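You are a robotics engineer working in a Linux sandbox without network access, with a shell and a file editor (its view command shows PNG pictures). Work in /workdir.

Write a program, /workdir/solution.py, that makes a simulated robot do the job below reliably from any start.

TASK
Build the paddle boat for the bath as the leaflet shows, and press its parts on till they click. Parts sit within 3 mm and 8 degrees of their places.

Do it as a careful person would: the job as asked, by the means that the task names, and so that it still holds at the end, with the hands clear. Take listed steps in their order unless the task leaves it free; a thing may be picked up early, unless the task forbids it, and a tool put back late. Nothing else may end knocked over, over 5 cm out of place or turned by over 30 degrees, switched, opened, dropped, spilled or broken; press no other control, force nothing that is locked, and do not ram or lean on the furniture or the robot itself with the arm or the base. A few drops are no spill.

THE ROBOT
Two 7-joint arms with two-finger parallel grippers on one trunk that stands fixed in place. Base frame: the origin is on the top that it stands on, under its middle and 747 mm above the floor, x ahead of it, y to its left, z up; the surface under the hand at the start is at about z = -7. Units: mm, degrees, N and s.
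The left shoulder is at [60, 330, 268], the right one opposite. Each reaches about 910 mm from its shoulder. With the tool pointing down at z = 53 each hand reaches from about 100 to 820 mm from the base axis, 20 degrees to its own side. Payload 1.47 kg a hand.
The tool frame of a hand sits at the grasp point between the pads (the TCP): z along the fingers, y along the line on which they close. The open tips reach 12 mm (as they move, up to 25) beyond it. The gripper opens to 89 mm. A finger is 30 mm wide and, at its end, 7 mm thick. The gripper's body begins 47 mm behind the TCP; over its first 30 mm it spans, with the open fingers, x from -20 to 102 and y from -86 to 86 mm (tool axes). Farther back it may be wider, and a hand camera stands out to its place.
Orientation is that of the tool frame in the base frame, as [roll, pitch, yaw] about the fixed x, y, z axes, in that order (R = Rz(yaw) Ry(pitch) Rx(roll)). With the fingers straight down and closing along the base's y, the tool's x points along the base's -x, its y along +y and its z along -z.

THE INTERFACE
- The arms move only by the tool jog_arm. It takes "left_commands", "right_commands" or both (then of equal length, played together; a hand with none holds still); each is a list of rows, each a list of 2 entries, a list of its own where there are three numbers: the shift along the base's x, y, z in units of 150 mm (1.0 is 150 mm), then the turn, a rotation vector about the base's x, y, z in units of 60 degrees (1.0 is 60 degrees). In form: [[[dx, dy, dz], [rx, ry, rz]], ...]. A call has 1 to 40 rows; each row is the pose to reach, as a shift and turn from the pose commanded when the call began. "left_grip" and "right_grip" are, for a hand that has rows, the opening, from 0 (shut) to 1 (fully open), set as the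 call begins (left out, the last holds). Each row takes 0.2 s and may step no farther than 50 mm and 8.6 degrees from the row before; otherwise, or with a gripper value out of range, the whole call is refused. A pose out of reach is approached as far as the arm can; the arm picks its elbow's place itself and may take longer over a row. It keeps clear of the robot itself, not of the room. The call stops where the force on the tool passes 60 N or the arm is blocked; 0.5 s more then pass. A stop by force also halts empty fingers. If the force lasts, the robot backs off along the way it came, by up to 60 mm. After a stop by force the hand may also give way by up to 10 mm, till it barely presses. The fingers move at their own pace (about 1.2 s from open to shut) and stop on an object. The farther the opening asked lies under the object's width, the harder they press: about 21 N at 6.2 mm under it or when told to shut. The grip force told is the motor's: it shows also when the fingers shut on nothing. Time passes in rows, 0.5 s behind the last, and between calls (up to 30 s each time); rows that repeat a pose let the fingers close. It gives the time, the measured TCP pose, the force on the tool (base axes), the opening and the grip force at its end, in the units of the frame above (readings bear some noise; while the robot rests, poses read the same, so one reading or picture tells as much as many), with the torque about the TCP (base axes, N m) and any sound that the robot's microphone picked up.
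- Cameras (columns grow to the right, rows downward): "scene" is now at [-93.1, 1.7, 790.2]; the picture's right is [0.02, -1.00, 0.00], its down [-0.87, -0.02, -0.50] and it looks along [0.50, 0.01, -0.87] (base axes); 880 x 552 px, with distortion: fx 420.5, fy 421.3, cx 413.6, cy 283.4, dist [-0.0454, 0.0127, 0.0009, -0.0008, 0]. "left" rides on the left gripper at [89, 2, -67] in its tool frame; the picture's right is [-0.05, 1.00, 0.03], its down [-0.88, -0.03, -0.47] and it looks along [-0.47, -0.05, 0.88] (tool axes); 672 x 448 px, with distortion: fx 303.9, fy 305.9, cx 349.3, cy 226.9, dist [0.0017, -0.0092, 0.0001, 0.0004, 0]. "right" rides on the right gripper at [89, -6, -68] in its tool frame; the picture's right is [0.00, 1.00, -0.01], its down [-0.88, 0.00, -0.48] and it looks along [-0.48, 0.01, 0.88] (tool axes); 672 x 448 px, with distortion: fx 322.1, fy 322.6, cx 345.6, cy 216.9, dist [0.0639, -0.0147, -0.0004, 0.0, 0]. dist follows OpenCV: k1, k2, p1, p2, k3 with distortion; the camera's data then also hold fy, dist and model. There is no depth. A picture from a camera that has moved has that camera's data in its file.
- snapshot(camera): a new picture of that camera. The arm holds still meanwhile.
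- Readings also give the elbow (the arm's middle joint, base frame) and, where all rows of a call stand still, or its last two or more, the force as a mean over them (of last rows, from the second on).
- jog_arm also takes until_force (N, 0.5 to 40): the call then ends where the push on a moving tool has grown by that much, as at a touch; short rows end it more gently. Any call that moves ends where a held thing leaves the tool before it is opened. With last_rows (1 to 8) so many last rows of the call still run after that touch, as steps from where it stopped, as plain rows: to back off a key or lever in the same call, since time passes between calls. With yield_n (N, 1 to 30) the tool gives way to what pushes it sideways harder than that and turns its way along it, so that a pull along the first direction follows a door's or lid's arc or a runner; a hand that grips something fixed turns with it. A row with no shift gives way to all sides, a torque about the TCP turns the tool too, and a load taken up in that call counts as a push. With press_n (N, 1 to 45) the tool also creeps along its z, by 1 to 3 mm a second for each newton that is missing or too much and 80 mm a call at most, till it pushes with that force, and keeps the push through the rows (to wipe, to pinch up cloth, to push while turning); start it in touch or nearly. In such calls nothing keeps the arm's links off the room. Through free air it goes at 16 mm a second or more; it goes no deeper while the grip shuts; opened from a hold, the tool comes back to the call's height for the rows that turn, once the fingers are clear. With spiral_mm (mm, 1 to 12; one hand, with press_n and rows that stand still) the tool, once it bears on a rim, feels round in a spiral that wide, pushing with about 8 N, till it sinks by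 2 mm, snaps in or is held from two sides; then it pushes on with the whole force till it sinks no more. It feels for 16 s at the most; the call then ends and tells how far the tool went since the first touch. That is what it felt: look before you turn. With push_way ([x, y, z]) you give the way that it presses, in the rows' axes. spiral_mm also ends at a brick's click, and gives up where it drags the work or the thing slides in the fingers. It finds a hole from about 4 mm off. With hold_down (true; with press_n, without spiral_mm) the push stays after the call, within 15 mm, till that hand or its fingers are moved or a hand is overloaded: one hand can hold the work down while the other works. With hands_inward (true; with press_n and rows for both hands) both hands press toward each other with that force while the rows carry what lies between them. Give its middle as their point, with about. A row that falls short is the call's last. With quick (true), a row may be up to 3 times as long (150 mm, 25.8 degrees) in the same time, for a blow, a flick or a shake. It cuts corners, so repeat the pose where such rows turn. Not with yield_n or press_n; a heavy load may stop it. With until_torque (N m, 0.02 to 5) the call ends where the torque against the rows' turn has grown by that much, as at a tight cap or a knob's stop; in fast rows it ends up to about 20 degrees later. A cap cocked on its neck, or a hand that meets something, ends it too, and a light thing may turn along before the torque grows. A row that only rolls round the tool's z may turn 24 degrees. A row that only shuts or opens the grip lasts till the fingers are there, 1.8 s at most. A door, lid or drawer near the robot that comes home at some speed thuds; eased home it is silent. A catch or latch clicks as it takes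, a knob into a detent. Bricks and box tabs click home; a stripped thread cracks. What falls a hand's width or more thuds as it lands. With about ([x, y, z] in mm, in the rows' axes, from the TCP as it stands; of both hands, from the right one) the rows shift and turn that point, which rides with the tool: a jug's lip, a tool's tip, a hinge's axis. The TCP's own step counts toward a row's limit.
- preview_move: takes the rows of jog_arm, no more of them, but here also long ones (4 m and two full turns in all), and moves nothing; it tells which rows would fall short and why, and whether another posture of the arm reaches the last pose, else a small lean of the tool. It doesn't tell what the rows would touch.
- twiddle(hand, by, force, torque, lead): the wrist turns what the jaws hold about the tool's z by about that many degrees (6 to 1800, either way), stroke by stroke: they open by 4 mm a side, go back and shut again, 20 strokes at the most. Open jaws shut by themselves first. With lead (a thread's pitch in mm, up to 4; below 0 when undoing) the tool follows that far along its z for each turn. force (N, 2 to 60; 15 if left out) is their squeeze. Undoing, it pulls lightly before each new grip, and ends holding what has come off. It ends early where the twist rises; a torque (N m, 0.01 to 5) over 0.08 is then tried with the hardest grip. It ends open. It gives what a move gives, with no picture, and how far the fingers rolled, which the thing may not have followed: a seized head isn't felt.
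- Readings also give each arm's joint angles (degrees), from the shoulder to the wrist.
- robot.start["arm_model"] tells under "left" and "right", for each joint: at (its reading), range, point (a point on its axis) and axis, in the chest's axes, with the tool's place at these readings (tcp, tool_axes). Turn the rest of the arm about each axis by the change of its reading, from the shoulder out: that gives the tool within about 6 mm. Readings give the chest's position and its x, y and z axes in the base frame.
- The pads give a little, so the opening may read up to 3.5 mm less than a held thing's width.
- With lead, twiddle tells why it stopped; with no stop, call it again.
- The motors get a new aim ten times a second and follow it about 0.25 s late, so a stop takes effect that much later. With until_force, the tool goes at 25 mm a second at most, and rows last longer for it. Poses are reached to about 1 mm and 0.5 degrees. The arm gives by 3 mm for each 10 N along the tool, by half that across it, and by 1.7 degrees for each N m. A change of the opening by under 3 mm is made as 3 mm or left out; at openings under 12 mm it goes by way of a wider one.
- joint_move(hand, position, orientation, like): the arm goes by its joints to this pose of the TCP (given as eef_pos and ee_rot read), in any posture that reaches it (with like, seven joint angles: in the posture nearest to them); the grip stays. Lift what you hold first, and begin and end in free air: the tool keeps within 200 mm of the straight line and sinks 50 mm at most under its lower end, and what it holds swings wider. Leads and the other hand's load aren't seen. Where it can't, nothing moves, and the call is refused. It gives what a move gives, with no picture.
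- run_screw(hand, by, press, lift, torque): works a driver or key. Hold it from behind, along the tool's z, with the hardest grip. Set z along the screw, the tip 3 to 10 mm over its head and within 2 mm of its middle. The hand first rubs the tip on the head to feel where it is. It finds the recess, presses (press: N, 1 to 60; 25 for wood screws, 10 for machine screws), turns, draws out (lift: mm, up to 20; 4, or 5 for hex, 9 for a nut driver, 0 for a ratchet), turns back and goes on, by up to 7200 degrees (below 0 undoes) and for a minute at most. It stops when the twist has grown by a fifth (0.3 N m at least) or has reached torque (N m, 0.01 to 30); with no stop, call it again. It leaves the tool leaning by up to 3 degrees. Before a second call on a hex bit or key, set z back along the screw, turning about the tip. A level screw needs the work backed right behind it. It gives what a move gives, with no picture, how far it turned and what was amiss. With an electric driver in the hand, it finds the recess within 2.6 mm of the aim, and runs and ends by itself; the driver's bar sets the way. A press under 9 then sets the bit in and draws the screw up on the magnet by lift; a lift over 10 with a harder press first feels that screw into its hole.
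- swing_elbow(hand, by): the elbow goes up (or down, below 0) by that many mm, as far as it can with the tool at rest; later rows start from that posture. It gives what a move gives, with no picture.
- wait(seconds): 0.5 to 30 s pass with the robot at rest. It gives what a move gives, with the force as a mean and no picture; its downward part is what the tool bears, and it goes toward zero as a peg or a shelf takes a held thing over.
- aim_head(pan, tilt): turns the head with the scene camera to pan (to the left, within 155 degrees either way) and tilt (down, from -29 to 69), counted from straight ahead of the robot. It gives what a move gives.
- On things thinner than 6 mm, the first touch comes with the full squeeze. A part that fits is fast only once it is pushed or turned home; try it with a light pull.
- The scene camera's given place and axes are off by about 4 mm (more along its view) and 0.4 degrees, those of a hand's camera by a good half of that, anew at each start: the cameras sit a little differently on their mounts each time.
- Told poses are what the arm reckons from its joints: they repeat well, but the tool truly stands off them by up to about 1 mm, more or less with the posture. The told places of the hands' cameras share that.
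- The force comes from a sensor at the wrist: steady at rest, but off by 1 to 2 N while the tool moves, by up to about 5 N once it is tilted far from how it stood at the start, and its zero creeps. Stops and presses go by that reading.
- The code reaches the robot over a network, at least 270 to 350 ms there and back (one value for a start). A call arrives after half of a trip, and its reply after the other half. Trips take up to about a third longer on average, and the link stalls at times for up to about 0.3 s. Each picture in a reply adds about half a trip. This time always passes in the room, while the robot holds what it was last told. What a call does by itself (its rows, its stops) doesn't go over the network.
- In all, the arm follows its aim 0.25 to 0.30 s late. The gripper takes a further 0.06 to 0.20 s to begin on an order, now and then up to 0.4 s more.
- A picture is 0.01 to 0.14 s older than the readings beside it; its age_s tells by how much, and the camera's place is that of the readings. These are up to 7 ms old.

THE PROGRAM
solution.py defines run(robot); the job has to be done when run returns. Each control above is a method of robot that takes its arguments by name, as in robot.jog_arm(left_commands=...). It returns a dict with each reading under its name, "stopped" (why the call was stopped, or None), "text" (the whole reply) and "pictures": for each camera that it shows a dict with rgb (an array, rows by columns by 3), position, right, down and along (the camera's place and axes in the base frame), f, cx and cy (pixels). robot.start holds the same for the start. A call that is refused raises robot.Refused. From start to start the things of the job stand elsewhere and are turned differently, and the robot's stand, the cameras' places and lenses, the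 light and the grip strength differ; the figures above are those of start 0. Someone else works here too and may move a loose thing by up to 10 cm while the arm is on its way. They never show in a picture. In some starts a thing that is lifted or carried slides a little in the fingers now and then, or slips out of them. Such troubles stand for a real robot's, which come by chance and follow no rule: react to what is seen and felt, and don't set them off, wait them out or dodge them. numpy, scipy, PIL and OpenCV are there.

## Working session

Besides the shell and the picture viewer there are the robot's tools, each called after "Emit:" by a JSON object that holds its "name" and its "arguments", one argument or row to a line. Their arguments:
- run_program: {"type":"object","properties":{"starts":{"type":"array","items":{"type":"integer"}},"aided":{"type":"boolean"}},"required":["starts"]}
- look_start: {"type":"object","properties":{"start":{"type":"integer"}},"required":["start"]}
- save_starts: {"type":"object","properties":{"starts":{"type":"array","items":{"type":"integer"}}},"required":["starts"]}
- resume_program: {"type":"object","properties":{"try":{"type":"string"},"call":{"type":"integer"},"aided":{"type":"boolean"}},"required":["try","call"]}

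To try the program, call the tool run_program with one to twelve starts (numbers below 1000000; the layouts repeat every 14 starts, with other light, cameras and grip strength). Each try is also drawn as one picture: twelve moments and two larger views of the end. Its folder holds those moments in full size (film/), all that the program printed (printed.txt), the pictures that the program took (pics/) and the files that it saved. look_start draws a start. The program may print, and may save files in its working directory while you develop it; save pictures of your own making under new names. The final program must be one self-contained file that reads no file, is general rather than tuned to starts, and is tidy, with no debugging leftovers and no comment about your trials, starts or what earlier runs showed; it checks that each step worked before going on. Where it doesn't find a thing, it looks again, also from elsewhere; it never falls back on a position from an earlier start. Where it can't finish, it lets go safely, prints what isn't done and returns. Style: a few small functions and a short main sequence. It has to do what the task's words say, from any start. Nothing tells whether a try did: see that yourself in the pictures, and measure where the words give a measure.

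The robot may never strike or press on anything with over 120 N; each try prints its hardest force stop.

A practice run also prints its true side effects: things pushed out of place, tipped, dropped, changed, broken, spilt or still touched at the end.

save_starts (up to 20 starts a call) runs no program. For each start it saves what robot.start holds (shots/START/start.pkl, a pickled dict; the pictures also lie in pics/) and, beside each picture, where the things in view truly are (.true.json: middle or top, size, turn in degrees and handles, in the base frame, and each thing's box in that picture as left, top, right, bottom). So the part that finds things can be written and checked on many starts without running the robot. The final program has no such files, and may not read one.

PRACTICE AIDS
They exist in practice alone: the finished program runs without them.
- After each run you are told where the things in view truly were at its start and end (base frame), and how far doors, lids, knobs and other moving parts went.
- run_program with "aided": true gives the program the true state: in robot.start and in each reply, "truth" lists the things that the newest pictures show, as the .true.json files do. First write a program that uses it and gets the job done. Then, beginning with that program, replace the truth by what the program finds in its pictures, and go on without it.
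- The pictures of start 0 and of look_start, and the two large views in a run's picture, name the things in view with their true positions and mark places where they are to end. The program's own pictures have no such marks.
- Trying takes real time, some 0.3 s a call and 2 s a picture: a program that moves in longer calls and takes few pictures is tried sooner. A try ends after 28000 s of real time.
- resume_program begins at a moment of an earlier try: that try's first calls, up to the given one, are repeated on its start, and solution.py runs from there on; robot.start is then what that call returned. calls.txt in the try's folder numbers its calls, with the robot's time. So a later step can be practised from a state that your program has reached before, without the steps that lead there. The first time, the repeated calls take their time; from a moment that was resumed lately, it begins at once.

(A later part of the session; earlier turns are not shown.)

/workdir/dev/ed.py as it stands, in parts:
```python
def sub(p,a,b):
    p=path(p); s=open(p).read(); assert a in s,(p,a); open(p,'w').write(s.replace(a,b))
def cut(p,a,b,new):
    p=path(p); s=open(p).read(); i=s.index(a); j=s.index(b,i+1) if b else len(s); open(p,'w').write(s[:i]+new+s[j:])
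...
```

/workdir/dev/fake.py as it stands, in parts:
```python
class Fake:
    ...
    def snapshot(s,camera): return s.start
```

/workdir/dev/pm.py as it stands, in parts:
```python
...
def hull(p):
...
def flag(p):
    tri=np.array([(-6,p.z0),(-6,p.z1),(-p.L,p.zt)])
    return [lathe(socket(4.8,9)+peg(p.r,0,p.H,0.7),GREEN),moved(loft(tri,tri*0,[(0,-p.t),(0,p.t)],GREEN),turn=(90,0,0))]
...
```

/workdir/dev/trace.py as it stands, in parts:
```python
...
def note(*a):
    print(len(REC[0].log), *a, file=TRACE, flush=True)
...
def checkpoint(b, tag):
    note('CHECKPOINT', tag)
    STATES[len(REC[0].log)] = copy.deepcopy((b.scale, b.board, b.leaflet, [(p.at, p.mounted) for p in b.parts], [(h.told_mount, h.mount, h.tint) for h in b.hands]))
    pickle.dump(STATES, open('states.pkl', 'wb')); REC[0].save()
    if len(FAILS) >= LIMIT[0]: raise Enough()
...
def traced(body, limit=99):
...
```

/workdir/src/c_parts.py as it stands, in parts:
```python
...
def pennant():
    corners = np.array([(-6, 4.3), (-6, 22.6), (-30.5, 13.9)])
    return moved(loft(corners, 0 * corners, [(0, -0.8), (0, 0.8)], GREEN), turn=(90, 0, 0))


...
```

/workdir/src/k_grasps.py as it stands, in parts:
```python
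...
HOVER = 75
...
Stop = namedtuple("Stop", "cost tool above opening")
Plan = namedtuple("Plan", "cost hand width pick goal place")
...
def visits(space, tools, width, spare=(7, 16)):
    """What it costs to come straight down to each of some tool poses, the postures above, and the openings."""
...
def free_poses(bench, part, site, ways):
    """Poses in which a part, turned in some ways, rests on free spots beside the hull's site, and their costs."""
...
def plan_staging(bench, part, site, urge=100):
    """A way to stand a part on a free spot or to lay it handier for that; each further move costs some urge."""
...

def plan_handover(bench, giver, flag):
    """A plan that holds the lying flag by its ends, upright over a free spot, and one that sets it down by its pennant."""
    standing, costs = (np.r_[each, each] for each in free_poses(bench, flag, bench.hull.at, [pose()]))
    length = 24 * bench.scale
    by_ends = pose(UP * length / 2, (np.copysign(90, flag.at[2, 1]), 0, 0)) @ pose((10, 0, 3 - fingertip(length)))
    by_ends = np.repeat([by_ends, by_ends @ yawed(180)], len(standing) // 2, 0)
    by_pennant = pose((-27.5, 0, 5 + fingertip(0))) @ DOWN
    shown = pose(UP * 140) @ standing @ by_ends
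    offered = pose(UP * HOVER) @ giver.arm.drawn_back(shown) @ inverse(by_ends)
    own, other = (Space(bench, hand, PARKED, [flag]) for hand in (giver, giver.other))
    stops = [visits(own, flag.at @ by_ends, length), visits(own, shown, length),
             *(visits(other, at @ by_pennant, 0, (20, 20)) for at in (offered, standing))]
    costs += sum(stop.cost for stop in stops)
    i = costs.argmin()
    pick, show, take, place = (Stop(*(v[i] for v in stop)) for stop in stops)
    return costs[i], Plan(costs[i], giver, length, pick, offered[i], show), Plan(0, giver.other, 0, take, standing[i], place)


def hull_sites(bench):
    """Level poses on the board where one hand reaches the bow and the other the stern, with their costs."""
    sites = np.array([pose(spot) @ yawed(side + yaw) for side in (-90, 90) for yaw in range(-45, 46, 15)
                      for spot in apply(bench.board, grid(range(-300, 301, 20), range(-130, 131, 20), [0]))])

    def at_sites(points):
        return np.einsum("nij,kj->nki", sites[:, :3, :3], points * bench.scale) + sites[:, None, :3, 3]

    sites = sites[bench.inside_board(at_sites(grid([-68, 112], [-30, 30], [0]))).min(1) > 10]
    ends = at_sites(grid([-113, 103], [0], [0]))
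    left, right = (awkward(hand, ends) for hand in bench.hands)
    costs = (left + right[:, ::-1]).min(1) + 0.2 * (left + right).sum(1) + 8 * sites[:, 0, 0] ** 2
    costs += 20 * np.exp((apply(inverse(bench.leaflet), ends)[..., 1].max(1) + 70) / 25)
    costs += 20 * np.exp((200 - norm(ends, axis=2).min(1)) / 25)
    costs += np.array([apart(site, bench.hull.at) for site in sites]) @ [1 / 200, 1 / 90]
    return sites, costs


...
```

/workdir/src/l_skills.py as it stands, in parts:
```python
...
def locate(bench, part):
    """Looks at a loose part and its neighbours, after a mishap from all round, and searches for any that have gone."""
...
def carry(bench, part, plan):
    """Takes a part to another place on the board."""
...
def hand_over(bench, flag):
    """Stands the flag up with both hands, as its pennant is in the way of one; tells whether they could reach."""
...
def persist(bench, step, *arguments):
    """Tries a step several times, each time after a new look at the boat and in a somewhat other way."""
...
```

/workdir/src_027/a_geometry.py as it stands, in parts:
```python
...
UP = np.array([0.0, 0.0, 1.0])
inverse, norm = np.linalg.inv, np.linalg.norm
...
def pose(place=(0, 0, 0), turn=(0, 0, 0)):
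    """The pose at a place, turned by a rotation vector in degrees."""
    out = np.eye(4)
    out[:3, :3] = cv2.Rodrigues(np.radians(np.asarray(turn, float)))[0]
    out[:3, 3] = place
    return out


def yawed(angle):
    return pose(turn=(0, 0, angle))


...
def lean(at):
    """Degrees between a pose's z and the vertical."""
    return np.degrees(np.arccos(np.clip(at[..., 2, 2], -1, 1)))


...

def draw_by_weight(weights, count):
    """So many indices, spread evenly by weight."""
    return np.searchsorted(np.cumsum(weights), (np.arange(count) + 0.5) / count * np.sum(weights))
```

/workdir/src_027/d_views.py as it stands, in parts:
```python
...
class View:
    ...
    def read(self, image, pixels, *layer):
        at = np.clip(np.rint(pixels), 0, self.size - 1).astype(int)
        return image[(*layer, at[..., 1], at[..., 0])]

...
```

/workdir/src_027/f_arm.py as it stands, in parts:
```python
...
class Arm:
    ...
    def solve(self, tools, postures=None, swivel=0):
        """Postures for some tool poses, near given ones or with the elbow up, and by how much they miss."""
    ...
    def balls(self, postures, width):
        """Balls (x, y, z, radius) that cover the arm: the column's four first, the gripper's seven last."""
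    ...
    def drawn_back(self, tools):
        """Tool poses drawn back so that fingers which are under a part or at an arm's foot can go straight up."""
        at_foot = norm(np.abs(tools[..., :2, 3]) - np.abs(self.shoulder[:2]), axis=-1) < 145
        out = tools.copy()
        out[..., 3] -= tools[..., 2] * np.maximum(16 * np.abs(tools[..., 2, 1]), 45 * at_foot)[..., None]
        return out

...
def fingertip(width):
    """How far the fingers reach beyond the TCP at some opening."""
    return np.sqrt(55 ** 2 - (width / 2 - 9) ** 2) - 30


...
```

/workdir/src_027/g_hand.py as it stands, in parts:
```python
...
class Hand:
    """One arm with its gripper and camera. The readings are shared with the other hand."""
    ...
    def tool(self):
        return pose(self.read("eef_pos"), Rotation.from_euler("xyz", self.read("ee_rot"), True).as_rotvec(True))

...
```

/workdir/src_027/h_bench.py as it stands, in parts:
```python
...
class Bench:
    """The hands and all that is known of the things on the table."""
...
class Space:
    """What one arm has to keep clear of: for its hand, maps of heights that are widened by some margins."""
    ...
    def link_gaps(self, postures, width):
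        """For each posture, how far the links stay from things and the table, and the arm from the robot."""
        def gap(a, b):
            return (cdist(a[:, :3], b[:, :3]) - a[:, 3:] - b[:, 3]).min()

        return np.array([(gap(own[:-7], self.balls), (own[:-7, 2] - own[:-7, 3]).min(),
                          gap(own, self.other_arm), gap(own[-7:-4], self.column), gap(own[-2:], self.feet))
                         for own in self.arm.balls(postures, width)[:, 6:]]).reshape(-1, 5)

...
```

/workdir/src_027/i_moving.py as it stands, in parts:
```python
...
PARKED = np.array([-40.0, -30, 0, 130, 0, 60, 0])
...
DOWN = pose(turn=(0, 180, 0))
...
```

```bash
cd /workdir && cat src/l_*.py
```

```text
# ---------------------------------------------------------------- keeping track

ALL_HEIGHTS = (14, 55, 88, 124)


def locate_boat(bench):
    """Measures the boat's pose anew, level or else askew, after a wider look if it has gone."""
    for distance in (330, 400, 470, 470):
        at = levelled(bench.hull.at)
        at[2, 3] = bench.ground(at[:3, 3], 20)
        bench.move_boat(at)
        views = look_round(bench, bench.hull.middle, 230, 2)
        if fit_boat(bench, views) or fit_boat(bench, views, (6, 6, 10, 10, 6, 4, 0)):
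            return
        with suppress(Failed):
            bench.move_boat(find_boat(bench, views + look_round(bench, bench.hull.middle, distance, 2), 0))
    raise Failed("the boat is not to be found")


def locate(bench, part):
    """Looks at a loose part and its neighbours, after a mishap from all round, and searches for any that have gone."""
    part.tumbled |= bench.restless > 0
    for attempt in range(6):
        if part.at is None:
            find_parts(bench, sweep(bench, 240 + 25 * attempt), 0.47 - 0.02 * attempt, ALL_HEIGHTS)
            continue
        place, known = part.middle, len(bench.placed())
        views = look_round(bench, place, 200, 5 if part.tumbled else 2)
        for other in bench.loose():
            if norm((other.middle - place)[:2]) < 110:
                settle(bench, views, other, len(views))
        seen = part.at is not None
        if len(bench.placed()) < known:
            find_parts(bench, views + look_round(bench, place, 330, 2), 0.47, ALL_HEIGHTS)
        if seen:
            return
    raise Failed(f"the {part.name} is not to be found")


def follow_held(bench, hand, view):
    """Notes where a view shows the held part, which may have slid along the fingers."""
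    part, at, along = hand.held, view.tool @ inverse(hand.grasp), view.tool[:3, 2]
    view.cover(view.fingers)
    fits = [fit([view], part.shape, pose(slide * along) @ at, (1, 0.3, 1, 0, 0, 2 * (part.kind.turn == 360), 0),
                frame=pose(at[:3, 3] - view.tool[:3, 3]) @ view.tool, spans=(9, 6, 4, 2, 2), focus=np.zeros(3))
            for slide in (-3, 0, 3, 6, 9)]
    now, share = max(fits, key=lambda pair: pair[1] - 0.02 * apart(at, pair[0])[0])
    if share < 0.27 - bench.restless / 200:
        raise Failed(f"the {part.name} has turned in the fingers")
    sight = apply(now, part.shape.middle) - view.eye
    misjudged_depth = sight / (sight @ along) * np.clip(between(at, now)[0] @ along / 2, -0.8, 0.8)
    hand.grasp = inverse(pose(-misjudged_depth) @ now) @ view.tool


def take_aim(bench, hand):
    """Notes where a new picture shows the held part and the boat; tells whether it shows the boat."""
    part, view = hand.held, hand.picture()
    follow_held(bench, hand, view)
    view.cover([*view.robot, apply(view.tool @ inverse(hand.grasp), part.shape.corners)])
    return fit_boat(bench, [view], focus=part.step.place)


def check_seated(bench, part, views):
    """Looks whether a part sits in its place, and from other sides too if some views leave a doubt."""
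    match = refine(views, part.shape, part.at, bench.things([part]), (1, 1, 1, 0, 0, 0, 0))
    if match.share < 0.4 or apart(match.at, part.at)[0] > 3:
        if len(views) > 1:
            raise Failed(f"the {part.name} isn't in its place")
        check_seated(bench, part, look_round(bench, part.middle, 200, 3))


# ---------------------------------------------------------------- handling

def lower(hand, tool, slack=3.5):
    """A guarded move down to a tool pose."""
    hand.glide(tool, step=5, until_force=6)
    if apart(hand.tool, tool)[0] > slack:
        raise Failed("something is in the way")


def come_down(hand, tool, slack=3.5):
    for each in (hand.arm.drawn_back(tool), tool):
        lower(hand, each, slack)


def check_grip(hand, width):
    if abs(hand.width - width) > 4:
        raise Failed("the fingers don't hold the part")


def lift(hand):
    hand.glide(hand.arm.drawn_back(hand.tool))
    hand.jog(UP * HOVER)


def let_go(hand, opening):
    """Opens the fingers, notes where the part was left, and draws the hand up."""
    if hand.held:
        hand.held.at, hand.held = hand.tool @ inverse(hand.grasp), None
    hand.jog(opening=opening)
    lift(hand)
    hand.jog(opening=FULL_OPENING)


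def grip_part(bench, part, plan):
    """Goes over a part, makes sure that it is still there, and shuts the fingers on it."""
    hand, grip = plan.hand, inverse(part.at) @ plan.pick.tool
    park(bench, hand.other)
    travel(bench, hand, plan.pick.above)
    match = refine([hand.picture()], part.shape, part.at, bench.things([part]), (1, 1, 0, 0, 0, 0, 0))
    if match.share < 0.3:
        raise Failed(f"the {part.name} has moved")
    try:
        hand.jog(opening=plan.pick.opening)
        come_down(hand, match.at @ grip)
        hand.jog(opening=0)
        check_grip(hand, plan.width)
    except Failed:
        let_go(hand, plan.pick.opening)
        raise
    slip, twist = between(np.eye(4), inverse(match.at @ grip) @ hand.tool)
    hand.held, hand.grasp, part.at = part, grip @ pose(slip * [1, 0, 1], twist * [0, 1, 0]), None


def put_back(bench, part, plan):
    """Returns a held part to where it was taken or, if it has slipped out, notes it on the ground below."""
    hand = plan.hand
    hand.jog(UP * np.clip(plan.place.tool[2, 3] + HOVER - hand.tool[2, 3], 0, HOVER))
    if hand.width > 5:
        with suppress(Failed):
            park(bench, hand.other)
            travel(bench, hand, plan.pick.above)
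            come_down(hand, plan.pick.tool)
        hand.jog(UP * (plan.pick.tool[2, 3] - hand.tool[2, 3]), step=5, until_force=4)
    let_go(hand, plan.pick.opening)
    part.at = resting(part.shape, part.at, [*part.middle[:2], bench.ground(part.middle)])


@contextmanager
def holding(bench, part, plan):
    """Takes a part over its goal; puts it back if something fails while it is held."""
    if plan.cost == np.inf:
        raise Failed(f"no way to take the {part.name}")
    grip_part(bench, part, plan)
    try:
        lift(plan.hand)
        check_grip(plan.hand, plan.width)
        travel(bench, plan.hand, plan.place.above)
        check_grip(plan.hand, plan.width)
        yield plan.hand
    finally:
        if plan.hand.held:
            put_back(bench, part, plan)


def carry(bench, part, plan):
    """Takes a part to another place on the board."""
    with holding(bench, part, plan) as hand:
        with suppress(Failed):
            follow_held(bench, hand, hand.picture())
        come_down(hand, pose(UP * -0.5) @ plan.goal @ hand.grasp, slack=10)
        let_go(hand, plan.place.opening)


def hand_over(bench, flag):
    """Stands the flag up with both hands, as its pennant is in the way of one; tells whether they could reach."""
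    cost, giving, taking = least(plan_handover(bench, hand, flag) for hand in bench.hands)
    if cost > 200:
        return False
    taker = taking.hand
    with holding(bench, flag, giving) as giver:
        follow_held(bench, giver, giver.picture())
        travel(bench, taker, taking.pick.above)
        taker.jog(opening=taking.pick.opening)
        try:
            lower(taker, giver.tool @ inverse(giving.goal @ giver.grasp) @ taking.pick.tool)
            taker.jog(opening=0)
            giver.jog(opening=giving.pick.opening)
            giver.held, flag.at = None, taking.goal
            giver.jog(giver.tool[:3, 2] * -HOVER)
            giver.jog(opening=FULL_OPENING)
            park(bench, giver)
            travel(bench, taker, taking.place.above)
            come_down(taker, pose(UP * -0.5) @ taking.place.tool, slack=10)
        finally:
            let_go(taker, taking.place.opening)
    return True


def press(hand, most):
    """Pushes down harder and harder, against the arm's drift, till a click or a force; gives the way back."""
    start, rest, total = hand.tool, hand.force, np.zeros((2, 3))
    while not hand.clicked and (push := hand.force - rest)[2] < most and (depth := -total[0, 2]) < 50:
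        stride = min(2 + 0.6 * depth, 7, (most + 3 - push[2]) * (depth + 1) / max(push[2], 1))
        shift, turn = between(hand.tool, start)
        move = (total + [shift + 0.15 * push, turn]) * (depth + stride) / max(depth, 2) - total
        move[0, 2] = -stride
        total += move
        if hand.jog(*move):
            return 0 * total
    return between(pose(start[:3, 3] + total[0], total[1]) @ pose(-start[:3, 3]) @ start, hand.tool)


def slide_on(bench, hand, goal):
    """Aims the held part at a pose in its seat, and feels for the place at which it slides on."""
    def over(height):
        return pose(UP * height) @ bench.seat(hand.held) @ goal @ hand.grasp

    def down():
        return hand.clicked or hand.tool[2, 3] < over(min(0.55 * step.travel, 4.5))[2, 3]

    def astray():
        return take_aim(bench, hand) and norm((over(0) - hand.tool)[:2, 3]) > 3.5

    step, hand.clicked = hand.held.step, False
    for nudge in np.r_[[(0, 0)], (1.3 + bench.restless / 20) * circle(np.add([0, 180, 90, 270], 9 * bench.restless))]:
        lower(hand, over(step.travel + 10))
        if not take_aim(bench, hand) and nudge.any():
            raise Failed("the boat has moved")
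        aside = pose(hand.tool[:3, :2] @ nudge * [1, 1, 0])
        hand.glide(aside @ over(step.travel + 3), step=5)
        hand.glide(aside @ over(0), step=1.5, until_force=4)
        if not (down() or step.drop):
            hand.jog(press_n=8, spiral_mm=3, push_way=[0, 0, -1])
        if down() and (hand.clicked or step.drop or not astray()):
            return
        hand.jog(UP * (over(step.travel + 6)[2, 3] - hand.tool[2, 3]))
    raise Failed(f"the {step.name} doesn't slide on")


def plan_touch(bench, hand, other_posture, point):
    """The cost, the tool pose and the posture above it for holding shut fingertips just over a point of the boat."""
    ways = grid([-2.5, 0, 2.5], [-2.5, 0, 2.5], [fingertip(0) + 4], range(0, 360, 30))
    tools = np.array([bench.hull.at @ pose(point + way[:3]) @ yawed(way[3]) @ DOWN for way in ways])
    stops = visits(Space(bench, hand, other_posture), tools, 0, (0, 0))
    costs = stops.cost + 3 * norm(ways[:, :2], axis=1) + 0.1 * norm((stops.above - hand.posture) * JOINT_SWEEP, axis=1)
    return costs.min(), hand, tools[costs.argmin()], stops.above[costs.argmin()]


@contextmanager
def pressing(bench, hands, point, force):
    """Pushes the shut fingers of one of some hands down on a point of the boat, till a click or a force."""
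    cost, hand, tool, above = least(
        plan_touch(bench, hand, PARKED if hand.other in hands else hand.other.posture, point) for hand in hands)
    if cost == np.inf:
        raise Failed("no way to press on the boat")
    if hand.other in hands:
        park(bench, hand.other)
    hand.jog(opening=0)
    travel(bench, hand, above)
    hand.clicked, way_back = False, ()
    try:
        lower(hand, tool)
        hand.jog(UP * -8, step=1.5, until_force=3)
        way_back = press(hand, force)
        yield hand
    finally:
        hand.jog(*way_back)
        hand.jog(UP * HOVER)
        hand.jog(opening=FULL_OPENING)


def press_home(bench, part):
    """Presses on the top of a part that stands on its seat till it clicks."""
    top = part.shape.dust[norm(part.shape.dust[:, :2], axis=1) < 2, 2].max()
    point = np.multiply(part.step.place, bench.scale) + UP * top
    for force in (50, 55):
        with pressing(bench, fitters(bench, part, bench.hull.at), point, force) as hand:
            pass
        if hand.clicked:
            return
    raise Failed(f"the {part.name} doesn't click")


def fit_on(bench, part, plan):
    """Takes a part to its seat and presses it home if it has a catch; for a clip, with the bow held down."""
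    goal = inverse(bench.seat(part)) @ plan.goal
    with holding(bench, part, plan) as hand:
        if not take_aim(bench, hand):
            raise Failed("the boat has moved")
        with pressing(bench, [hand.other], FOREDECK * bench.scale, 15) if part.name == "clip" else nullcontext():
            slide_on(bench, hand, goal)
            if not part.step.drop:
                hand.jog(*press(hand, 9))
            let_go(hand, plan.place.opening)
            views = [hand.picture()]
            fit_boat(bench, views, focus=part.step.place)
            part.at = bench.seat(part) @ pose(UP * -part.step.drop) @ goal
            if part.step.drop:
                check_seated(bench, part, views)
            elif not hand.clicked:
                press_home(bench, part)
    part.mounted = True


# ---------------------------------------------------------------- the job

def place_hull(bench):
    """Clears a site that suits both hands and puts the hull there."""
    for part in bench.parts:
        if part.at is None:
            with suppress(Failed):
                locate(bench, part)
    site = choose_site(bench)
    for part in bench.loose():
        if part.at is None or crowding(bench, part, site) > 0:
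            locate(bench, part)
            carry(bench, part, plan_staging(bench, part, site))
    carry(bench, bench.hull, best_plan(bench, bench.hull, [site]))
    measure_hull(bench, look_round(bench, bench.hull.middle, 215, 3))


def feel_level(bench):
    """Corrects the height of the hull and the board by a touch on the deck."""
    with pressing(bench, bench.hands, FOREDECK * bench.scale, 3) as hand:
        rise = hand.tool[2, 3] - fingertip(0) + PAD_GIVE - apply(bench.hull.at, FOREDECK * bench.scale)[2]
    if abs(rise) > 4:
        raise Failed("the deck isn't where it was seen")
    bench.board, bench.hull.at = pose(UP * rise) @ bench.board, pose(UP * rise) @ bench.hull.at


def mount(bench, part):
    """Stands a part up within reach, if need be, and fits it."""
    for moves in range(7):
        locate(bench, part)
        if part.name == "flag" and abs(part.at[2, 1]) > 0.8 and hand_over(bench, part):
            continue
        aslant = moves > 1
        plan = plan_fitting(bench, part, 25 if aslant else 6) if aslant or lean(part.at) < 50 else NO_PLAN
        if plan.cost > 30:
            staging = plan_staging(bench, part, bench.hull.at, 85 + 150 * moves)
            if plan.cost >= staging.cost + 25 + 50 * moves:
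                carry(bench, part, staging)
                continue
        return fit_on(bench, part, plan)
    raise Failed(f"the {part.name} can't be brought within reach")


def persist(bench, step, *arguments):
    """Tries a step several times, each time after a new look at the boat and in a somewhat other way."""
    for bench.restless in range(0, 30, 5):
        try:
            if bench.restless and step is not survey:
                locate_boat(bench)
            return step(bench, *arguments)
        except (Failed, ArithmeticError, ValueError) as failure:
            reason = str(failure)
    raise Failed(reason)


def run(robot):
    bench = Bench(robot)
    try:
        for step in (survey, place_hull, feel_level):
            persist(bench, step)
        for part in bench.parts[1:]:
            persist(bench, mount, part)
    except Failed as failure:
        print(f"Stopped: {failure}. Not fitted:", ", ".join(p.name for p in bench.parts[1:] if not p.mounted))
    for hand in bench.hands:
        with suppress(Failed):
            park(bench, hand)
```

```bash
cd /workdir && for d in src_0*; do echo $d; grep -A2 '"flag": Kind' $d/c_*.py; done; cat dev/t74.py; cat dev/trace.py dev/tail_x.py dev/recorder.py; ls runs | tr '\n' ' '
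```

```text
src_011
    "flag": Kind(360, [(90, 90), (90, 270)] + UPRIGHT, TIPPED[:1],
                 [faces(90, 15.8, 0, 2, 23), faces(0, 38.2, 0, 12, 16, -11.3)]),
    "clip": Kind(180, UPRIGHT, TIPPED, [faces(0, 27, 6.5, 1, 14), faces(90, 16, 12, 1, 14)]),
src_014
    "flag": Kind(360, [(90, 90), (90, 270)] + UPRIGHT, TIPPED[:1],
                 [faces(90, 15.8, 0, 2, 23), faces(0, 38.2, 0, 13.9, 13.9, -11.3), ends(24, 7)]),
    "clip": Kind(180, UPRIGHT, TIPPED, [faces(0, 27, 6.5, 1, 14), faces(90, 16, 12, 1, 14)]),
src_016
    "flag": Kind(360, [(90, 90), (90, 270)] + UPRIGHT, TIPPED[:1],
                 [faces(90, 15.8, 0, 2, 23), faces(0, 38.2, 0, 13.9, 13.9, -11.3), ends(24, 7)]),
    "clip": Kind(180, UPRIGHT, TIPPED, [faces(0, 27, 6.5, 1, 14), faces(90, 16, 12, 1, 14)]),
src_018
    "flag": Kind(360, [(90, 90), (90, 270)] + UPRIGHT, TIPPED[:1],
                 [faces(90, 15.8, 0, 2, 23), faces(0, 38.2, 0, 13.9, 13.9, -11.3), ends(24, 7)]),
    "clip": Kind(180, UPRIGHT, TIPPED, [faces(0, 27, 6.5, 1, 14), faces(90, 16, 12, 1, 14)]),
src_021
    "flag": Kind(360, [(90, 0), (90, 96), (90, 264)] + UPRIGHT, TIPPED[:1], [faces(90, 15.8, 0, 2, 23), ends(24, 7)]),
    "clip": Kind(180, UPRIGHT, TIPPED, [faces(0, 27, 6.5, 1, 14), faces(90, 16, 12, 1, 14)]),
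}
src_022
    "flag": Kind(360, [(90, 0), (90, 96), (90, 264)] + UPRIGHT, TIPPED[:1], [faces(90, 15.8, 0, 2, 23), ends(24, 7)]),
    "clip": Kind(180, UPRIGHT, TIPPED, [faces(0, 27, 6.5, 1, 14), faces(90, 16, 12, 1, 14)]),
}
src_026
    "flag": Kind(360, [(90, 0), (90, 96), (90, 264)] + UPRIGHT, TIPPED[:1], [faces(90, 15.8, 0, 2, 23), ends(24, 7)]),
    "clip": Kind(180, UPRIGHT, TIPPED, [faces(0, 27, 6.5, 1, 14), faces(90, 16, 12, 1, 14)]),
}
src_027
    "flag": Kind(360, [(90, 0), (90, 96), (90, 264)] + UPRIGHT, TIPPED[:1],
                 [faces(90, 15.8, 0, 2, 23), *(ends(24, 7, askew) for askew in (0, -14, 14))]),
    "clip": Kind(180, UPRIGHT, TIPPED, [faces(0, 27, 6.5, 1, 14), faces(90, 16, 12, 1, 14)]),
__name__='x'; exec(open('dev/t24.py').read())
for i in map(int,sys.argv[1:]):
    b=load_bench(i); site=choose_site(b); b.hull.at=site; out=[f'== {i}']
    for p in b.parts[1:-1]: p.at=b.seat(p); p.mounted=True
    p=b.parts[-1]; p.at=b.grounded(p.shape,p.at); out.append(str(p.middle.round())+f' crowd {crowding(b,p,site):.0f}')
    for k in range(3):
        t0=time.time(); c,g,t=least(plan_handover(b,h,p) for h in b.hands)
        out.append(f'{g.hand.name} {c:.0f} ({g.pick.cost:.0f},{g.place.cost:.0f},{t.pick.cost:.0f},{t.place.cost:.0f}) {time.time()-t0:.0f}s')
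        if c<200:
            sp=Space(b,t.hand,g.place.above); q=t.hand.arm.solve(t.pick.tool[None],t.pick.above)[0]
            A=g.hand.arm.balls(g.place.above,24)[0]; B=t.hand.arm.balls(q,20)[0]; D=cdist(A[:,:3],B[:,:3])-A[:,3:]-B[:,3]; D[-7:,-7:]=999
            out.append(f'{t.goal[:2,3].round()} dir {g.place.tool[:2,2].round(1)} {g.place.above.round()} {t.pick.above.round()} gap {D.min():.0f}'); break
        out.append(do(b,p,plan_staging(b,p,site,85),'~',t0))
    print('; '.join(out),flush=True)


import sys, traceback
np.set_printoptions(suppress=True, precision=1, linewidth=200)
TRACE = open('trace.txt', 'w'); REC = []
NAMES={'boat hull':'hull','ballast block':'ballast','paddle wheel':'wheel','life ring':'ring','boat cabin':'cabin','axle clip':'clip','deck vent':'vent','wheelhouse':'wheelhouse','smokestack':'stack','wheelhouse roof':'roof','smokestack crown':'crown','duck captain':'duck','boat mast':'mast','boat flag':'flag'}
def note(*a):
    print(len(REC[0].log), *a, file=TRACE, flush=True)
def after(name, tell):
    f = globals()[name]
    def g(*a, **k):
        r = f(*a, **k); tell(r, *a, **k); return r
    globals()[name] = g
def before(name, tell):
    f = globals()[name]
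    def g(*a, **k):
        tell(*a, **k); return f(*a, **k)
    globals()[name] = g
def off(name, shape, at):
    T = next((r.get('truth', []) for n, a, r in REC[0].log[::-1] if n == 'snapshot'), [])
    c = apply(at, shape.middle * [name != 'duck', 1, 1]); ts = [t for t in T if NAMES.get(t['name']) == name and 'centre' in t]
    if not ts: return ''
    t = min(ts, key=lambda t: norm(c - t['centre'])); return f"err {c - t['centre']} lean {lean(at):.0f}/{t.get('tilt')}"
def told_refine(r, views, shape, at, *a, **k):
    who = sys._getframe(2).f_code.co_name
    if who in ('grip_part', 'fit_boat', 'settle', 'check_seated'):
        name = next((p.name for p in BENCH[0].parts if p.shape is shape), 'hull'); shape = BENCH[0].hull.shape if name == 'hull' else shape
        d, t = between(at, r.at @ np.diag([1 / norm(r.at[:3, 0])] * 3 + [1]))
        if who != 'settle' or r.share < 0.55 or norm(d) > 1.5: note('  ', who, name, f'{r.share:.2f}', d, t, off(name, shape, r.at))
after('refine', told_refine)
def told_fit(r, views, shape, at, *a, **k):
    who = sys._getframe(3).f_code.co_name
    if 0:
        name = next((p.name for p in BENCH[0].parts if p.shape is shape), '?'); m = pose(shape.middle); d, t = between(at @ m, r[0] @ m); T = views[0].tool[:3, :3]
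        note('  ', who, name, f'{r[1]:.2f}', d @ T, t @ T, off(name, shape, at))
after('fit', told_fit)
_fh = follow_held
def follow_held(b, h, v):
    global fit
    at, S, f = v.tool @ inverse(h.grasp), [], fit
    def fit(*a, **k):
        r = f(*a, **k); S.append(round(r[1] * 100)); return r
    try: _fh(b, h, v)
    finally:
        fit = f; now = v.tool @ inverse(h.grasp); d, t = between(at, now)
        note('  ', 'follow_held', h.held.name, f'{max(S) / 100:.2f}', d @ v.tool[:3, :3], t @ v.tool[:3, :3], off(h.held.name, h.held.shape, now))
def told_take(b, p, plan):
    note('TAKE', p.name, plan.hand.name, f'cost {plan.cost:.0f} ({plan.pick.cost:.0f},{plan.place.cost:.0f}) lean {lean(-plan.pick.tool):.0f}/{lean(-plan.place.tool):.0f} w {plan.width:.1f}', p.middle, f'L{lean(p.at):.0f} ->', plan.goal[:3, 3], f'L{lean(plan.goal):.0f}', 't', plan.hand.readings['t'])
before('grip_part', told_take)
before('check_grip', lambda h, w: abs(h.width - w) > 1.5 and note('   width', h.width))
def told_aim(r, b, h):
    f = sys._getframe(2)
    if f.f_code.co_name == 'slide_on': note('   aim', f.f_locals['over'](0)[:3, 3], r)
    if f.f_code.co_name == 'astray': note('   astray', (f.f_locals['over'](0) - h.tool)[:3, 3], r)
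after('take_aim', told_aim)
_fb = fit_boat
def fit_boat(b, *a, **k):
    global fit
    at, S, f = b.hull.at, [], fit
    def fit(*a, **k):
        r = f(*a, **k); S.append(round(r[1] * 100)); return r
    r = _fb(b, *a, **k); fit = f
    note('   fit_boat', f'{max(S) / 100:.2f}', S, *between(at, b.hull.at), off('hull', b.hull.shape, b.hull.at)); return r
_jog = Hand.jog
def jog(s, shift=(0, 0, 0), turn=(0, 0, 0), **k):
    r = _jog(s, shift, turn, **k); who = [f.name for f in traceback.extract_stack()[-4:]]
    heard = REC[0].log[-1][2].get('heard')
    if 'press_n' in k: note('SPIRAL', s.tool[:3, 3], s.force, REC[0].log[-1][2]['t'] - REC[0].log[-2][2]['t'], heard or '', repr(REC[0].log[-1][2]['text'].split('t: ')[0][:400]))
    elif r or heard or 'press' in who or ('slide_on' in who and 'until_force' in k): note('     jog', s.name[0], np.array(shift), np.array(turn), '->', s.tool[:3, 3], 'F', s.force, s.width, heard or '', (r or '')[:40])
    return r
Hand.jog = jog
BENCH = []; FAILS = []; LIMIT = [99]
_init = Bench.__init__
def init(s, robot):
    _init(s, robot); BENCH[:] = [s]
Bench.__init__ = init
def fail_init(s, text):
    note('FAILED', text, [f.name for f in traceback.extract_stack()[-5:-1] if f.name != 'g']); Exception.__init__(s, text)
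    if 'no place' not in text: FAILS.append(text); print(len(REC[0].log), text[:80])
Failed.__init__ = fail_init
STATES = {}
def checkpoint(b, tag):
    note('CHECKPOINT', tag)
    STATES[len(REC[0].log)] = copy.deepcopy((b.scale, b.board, b.leaflet, [(p.at, p.mounted) for p in b.parts], [(h.told_mount, h.mount, h.tint) for h in b.hands]))
    pickle.dump(STATES, open('states.pkl', 'wb')); REC[0].save()
    if len(FAILS) >= LIMIT[0]: raise Enough()
class Enough(BaseException): pass
before('mount', lambda b, p: checkpoint(b, p.name))
before('press_home', lambda b, p: note('   HOME'))
after('feel_level', lambda r, b: note('   level', off('hull', b.hull.shape, b.hull.at)))
before('place_hull', lambda b: checkpoint(b, 'hull'))

def restore(robot, run, call):
    start, log = pickle.load(open(f'/workdir/runs/{run}/log.pkl', 'rb')); first = dict(start)
    for c, p in start['pictures'].items(): p['rgb'] = np.zeros((448, 672, 3), np.uint8)
    robot.start = first; b = Bench(robot)
    for n, a, r in log[:call]:
        if n != 'snapshot' and not isinstance(r, str): b.hands[0].readings.update(r)
    robot.log[:] = log[:call]; pickle.dump((run, call), open('resumed.pkl', 'wb'))
    s, b.board, b.leaflet, parts, hands = pickle.load(open(f'/workdir/runs/{run}/states.pkl', 'rb'))[call]
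    b.move_boat(parts[0][0] @ np.diag([s] * 3 + [1]))
    for p, (a, m) in zip(b.parts, parts): p.at, p.mounted = a, m
    for h, v in zip(b.hands, hands): h.told_mount, h.mount, h.tint = v
    return b
def traced(body, limit=99):
    def go(robot):
        robot = Recorder(robot); REC[:] = [robot]; LIMIT[0] = limit; t0 = time.time()
        try:
            body(robot)
        except Enough:
            print('enough')
        finally:
            robot.save(); print('wall', round(time.time() - t0), 'cpu', round(time.process_time()), 'MB', __import__('resource').getrusage(0).ru_maxrss // 1024)
    return go
CASES = [('022_start25', 220, 2), ('022_start21', 348, 1), ('022_start29', 787, 1), ('022_start32', 547, 1)]
def body(robot):
    def when(c): return [r for n, a, r in pickle.load(open(f'/workdir/runs/{c[0]}/log.pkl', 'rb'))[1][:c[1]] if n != 'snapshot' and not isinstance(r, str)][-1]
    t = robot.wait(seconds=0.5)['t']
    name, call, n = min(CASES, key=lambda c: abs(when(c)['t'] - t)); print(name, t)
    b = restore(robot, name, call)
    for p in [p for p in b.parts[1:] if not p.mounted][:n]:
        if p.at is not None and p.middle[2] > 60: p.at = resting(p.shape, p.at, [*p.middle[:2], b.board[2, 3]])
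        persist(b, mount, p)
run = traced(body, 6)


import pickle, time


class Recorder:
    def __init__(self, robot):
        self._r, self.start, self.Refused, self.log, self.spent = robot, robot.start, robot.Refused, [], {}

    def __getattr__(self, name):
        def call(**k):
            t0 = time.time()
            try:
                reply = getattr(self._r, name)(**k)
            except self._r.Refused as e:
                self.log.append((name, k, str(e)))
                raise
            self.log.append((name, k, {**self.strip(reply), 'wall': time.time() - t0}))
            return reply
        return call

    def strip(self, reply):
        r = dict(reply)
        r['pictures'] = {c: {k: v for k, v in p.items() if k != 'rgb'} for c, p in reply.get('pictures', {}).items()}
        return r

    def save(self):
        pickle.dump((self.strip(self.start), self.log), open('log.pkl', 'wb'))
002_start15 003_start15 004_start15 005_start8 007_start12 008_start2 008_start20 009_start13 009_start4 010_start0 010_start1 010_start10 010_start11 010_start12 010_start2 010_start3 010_start5 010_start6 010_start7 010_start8 011_start1 011_start2 012_start1 013_start1 014_start1 014_start4 015_start16 015_start27 016_start19 016_start34 017_start0 017_start19 017_start25 017_start27 018_start0 019_start0 020_start0 021_start0 021_start19 021_start25 021_start27 022_start21 022_start22 022_start25 022_start27 022_start29 022_start31 022_start32 022_start34 023_start16 023_start22 023_start29 024_start25 025_start29 026_start21 027_start30 027_start33 027_start38 027_start39 027_start40 027_start43 027_start46 027_start48 
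```

```bash
cd /workdir && cat dev/ed.py && cat dev/t24.py && cat build.sh dev/tail_all.py && python3 - <<'E'
exec(open('dev/ed.py').read())
cut('k','def plan_handover','def hull_sites','''def plan_handover(bench, giver, flag):
    """The cost of two plans: to hold the flag upright by its ends, and to set it down from there by its pennant."""
    standing, costs = (np.r_[each, each] for each in free_poses(bench, flag, bench.hull.at, [pose()]))
    taker, length = giver.other, 24 * bench.scale
    by_ends = pose(UP * length / 2, (np.copysign(90, flag.at[2, 1]), 0, 0)) @ pose((10, 0, 3 - fingertip(length)))
    by_ends = np.repeat([by_ends, by_ends @ yawed(180)], len(standing) // 2, 0)
    by_pennant = pose((-27.5, 0, 5 + fingertip(0))) @ DOWN
    shown = pose(UP * 140) @ standing @ by_ends
    offered = pose(UP * HOVER) @ giver.arm.drawn_back(shown) @ inverse(by_ends)
    own, other = (Space(bench, hand, PARKED, [flag]) for hand in (giver, taker))
    stops = [visits(own, flag.at @ by_ends, length), visits(own, shown, length),
             *(visits(other, at @ by_pennant, 0, (20, 20)) for at in (offered, standing))]
    arms = zip(giver.arm.balls(stops[1].above, 0), taker.arm.balls(taker.arm.solve(*stops[2][1:3])[0], 0))
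    costs += [60 * np.exp(-min(ball_gap(a[:-7], b), ball_gap(a, b[:-7])) / 15) for a, b in arms]
    costs += sum(stop.cost for stop in stops)
    i = costs.argmin()
    pick, show, take, place = (Stop(*(v[i] for v in stop)) for stop in stops)
    return costs[i], Plan(0, giver, length, pick, offered[i], show), Plan(0, taker, 0, take, standing[i], place)


''')
sub('h','''        def gap(a, b):
            return (cdist(a[:, :3], b[:, :3]) - a[:, 3:] - b[:, 3]).min()

        return np.array([(gap(own[:-7], self.balls), (own[:-7, 2] - own[:-7, 3]).min(),
                          gap(own, self.other_arm), gap(own[-7:-4], self.column), gap(own[-2:], self.feet))
                         for own in''','''        return np.array([(ball_gap(own[:-7], self.balls), (own[:-7, 2] - own[:-7, 3]).min(),
                          ball_gap(own, self.other_arm), ball_gap(own[-7:-4], self.column),
                          ball_gap(own[-2:], self.feet))
                         for own in''')
sub('a','def draw_by_weight','''def ball_gap(a, b):
    """The distance between two sets of balls (x, y, z, radius)."""
    return (cdist(a[:, :3], b[:, :3]) - a[:, 3:] - b[:, 3]).min()


def draw_by_weight''')
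E
grep -n "def hull_sites" src/k_grasps.py; timeout 550 python3 dev/t74.py 0 1 4 12 7
```

```text
def sub(p,a,b):
    p=path(p); s=open(p).read(); assert a in s,(p,a); open(p,'w').write(s.replace(a,b))
def cut(p,a,b,new):
    p=path(p); s=open(p).read(); i=s.index(a); j=s.index(b,i+1) if b else len(s); open(p,'w').write(s[:i]+new+s[j:])
def path(p):
    import glob
    return glob.glob(f'/workdir/src/{p}_*.py')[0] if len(p)==1 else p
exec(open('/workdir/dev/all.py').read()); exec(open('dev/fake.py').read())
def load_bench(i):
    b=Bench(Fake(i)); s,b.board,b.leaflet,ats=pickle.load(open(f'v/bench_{i}.pkl','rb')); b.move_boat(ats[0]@np.diag([s,s,s,1]))
    for p,a in zip(b.parts,ats): p.at=a
    for h in b.hands: h.swing(PARKED)
    return b
def do(b,p,plan,tag,t0):
    if plan.cost==np.inf: return f'{p.name} {tag} NONE'
    s=f"{p.name[:6]}{tag} {plan.hand.name[0]}{plan.cost:.0f}({plan.pick.cost:.0f},{plan.place.cost:.0f}) {lean(-plan.pick.tool):.0f}/{lean(-plan.place.tool):.0f}"+(f" {time.time()-t0:.0f}s" if time.time()-t0>8 else '')
    try:
        h=plan.hand; park(b,h.other); travel(b,h,plan.pick.above); h.jog(opening=plan.width); h.held,h.grasp=p,inverse(p.at)@plan.pick.tool; p.at=None; travel(b,h,plan.place.above)
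    except Failed as e: s+=' ROUTE!'+str(bool(h.held)); sp=Space(b,h,h.other.posture); print(h.posture,sp.leeway(np.linspace(np.r_[60,plan.pick.above[1:]],plan.pick.above,12),h.width),plan.pick.above,plan.pick.tool[:3,3]); h.swing(plan.place.above)
    h.held=None; p.at=b.grounded(p.shape,plan.goal) if tag else plan.goal; h.jog(opening=88.8)
    return s
if __name__=='__main__':
  for i in map(int,sys.argv[1:]):
    b=load_bench(i); t0=T0=time.time(); site=choose_site(b); out=[f'== {i} site {site[:2,3].round()} {np.degrees(np.arctan2(site[1,0],site[0,0])):.0f} {time.time()-t0:.0f}s']
    zone=apply(site,grid(range(-140,141,20),range(-60,61,20),[0]))
    for p in b.loose():
        if crowding(b,p,site)>0: t0=time.time(); out.append(do(b,p,plan_staging(b,p,site),'~',t0))
    t0=time.time(); out.append(do(b,b.hull,best_plan(b,b.hull,[site]),'',t0)); b.hull.at=site
    for p in b.parts[1:]:
        hands=b.hands if p.name!='clip' else [b.hands[int(site[1,0]>0)]]
        for k in range(4):
            t0=time.time(); A=k>1; plan=plan_fitting(b,p,25 if A else 6) if A or lean(p.at)<50 else NO_PLAN
            if plan.cost>30:
                st=plan_staging(b,p,site,85+150*k)
                if plan.cost>=st.cost+25+50*k:
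                    out.append(do(b,p,st,'~'+(f'[{plan.cost:.0f}]' if plan.cost<1e9 else ''),t0))
                    if st.cost==np.inf: break
                    continue
            out.append(do(b,p,plan,'',t0)); break
        p.at=b.seat(p); p.mounted=True
    print('; '.join(out),round(time.time()-T0),flush=True)
#!/bin/sh
# build.sh [dev tail files...]
cd /workdir; cat src/*.py "$@" > solution.py; python3 -m py_compile solution.py; rm -rf __pycache__; wc -l solution.py
run = traced(run, 12)
171:def hull_sites(bench):
== 0; [614. 136.   9.] crowd -36; right 9 (2,1,0,2) 1s; [321. -59.] dir [-0.9  0.5] [ 10.  32.   0. 105.  49. 121. -59.] [ 52.  -2.  -0. 104.  -0.  78. 112.] gap 61
== 1; [440. -55.  15.] crowd -42; right 7 (2,2,0,2) 1s; [480. -43.] dir [-0.9  0.5] [  7.  66.   1.  46.  63. 137. -34.] [39. 20. -0. 75.  0. 85. 99.] gap 61
== 4; [378. 263.   7.] crowd -24; left inf (inf,inf,0,2) 1s; flag~ r192(7,4) 15/15 11s; right 7 (2,1,0,2) 1s; [248. -66.] dir [-0.9  0.5] [ 11.  21.   0. 122.  48. 117. 116.] [ 61.  -8.  -0. 111.   0.  77. 121.] gap 61
== 12; [460. 208.  13.] crowd -6; right 10 (3,2,0,2) 1s; [350. -15.] dir [-0.9  0.5] [ 13.  38.   1.  95.  54. 122. -53.] [ 46.  -4.   0. 106.   0.  78. 106.] gap 62
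== 7; [428. 258.  11.] crowd -17; left 20 (5,2,0,2) 1s; [473.  91.] dir [0. 1.] [ 57.  63.  -1.  53. -57. 139.  40.] [43. 26. -0. 66. -0. 87. 43.] gap 60
```

```bash
cd /workdir && cat > dev/tail_h.py <<'E'
def stand_flag(b, p):
    for moves in range(4):
        locate(b, p); note('FLAG', p.middle, lean(p.at), p.at[2, :3] * 10)
        if lean(p.at) < 10: return
        if abs(p.at[2, 1]) > 0.8 and hand_over(b, p): continue
        carry(b, p, plan_staging(b, p, b.hull.at, 85))
_j2 = Hand.jog
def jog2(s, *a, **k):
    r = _j2(s, *a, **k)
    if any(f.name == 'hand_over' for f in traceback.extract_stack()):
        note('  H', s.name, k, s.tool[:3, 3], s.force, s.width, s.other.force, s.other.width, r)
        if sys._getframe(1).f_code.co_name == 'hand_over':
            for c in ('left', 'right'): s.robot.snapshot(camera=c)
    return r
Hand.jog = jog2
def body(robot):
    b = Bench(robot)
    for step in (survey, place_hull, feel_level): persist(b, step)
    checkpoint(b, 'flag')
    persist(b, stand_flag, b.parts[-1])
run = traced(body, 6)
E
./build.sh dev/recorder.py dev/trace.py dev/tail_h.py
```

```text
2064 solution.py
```

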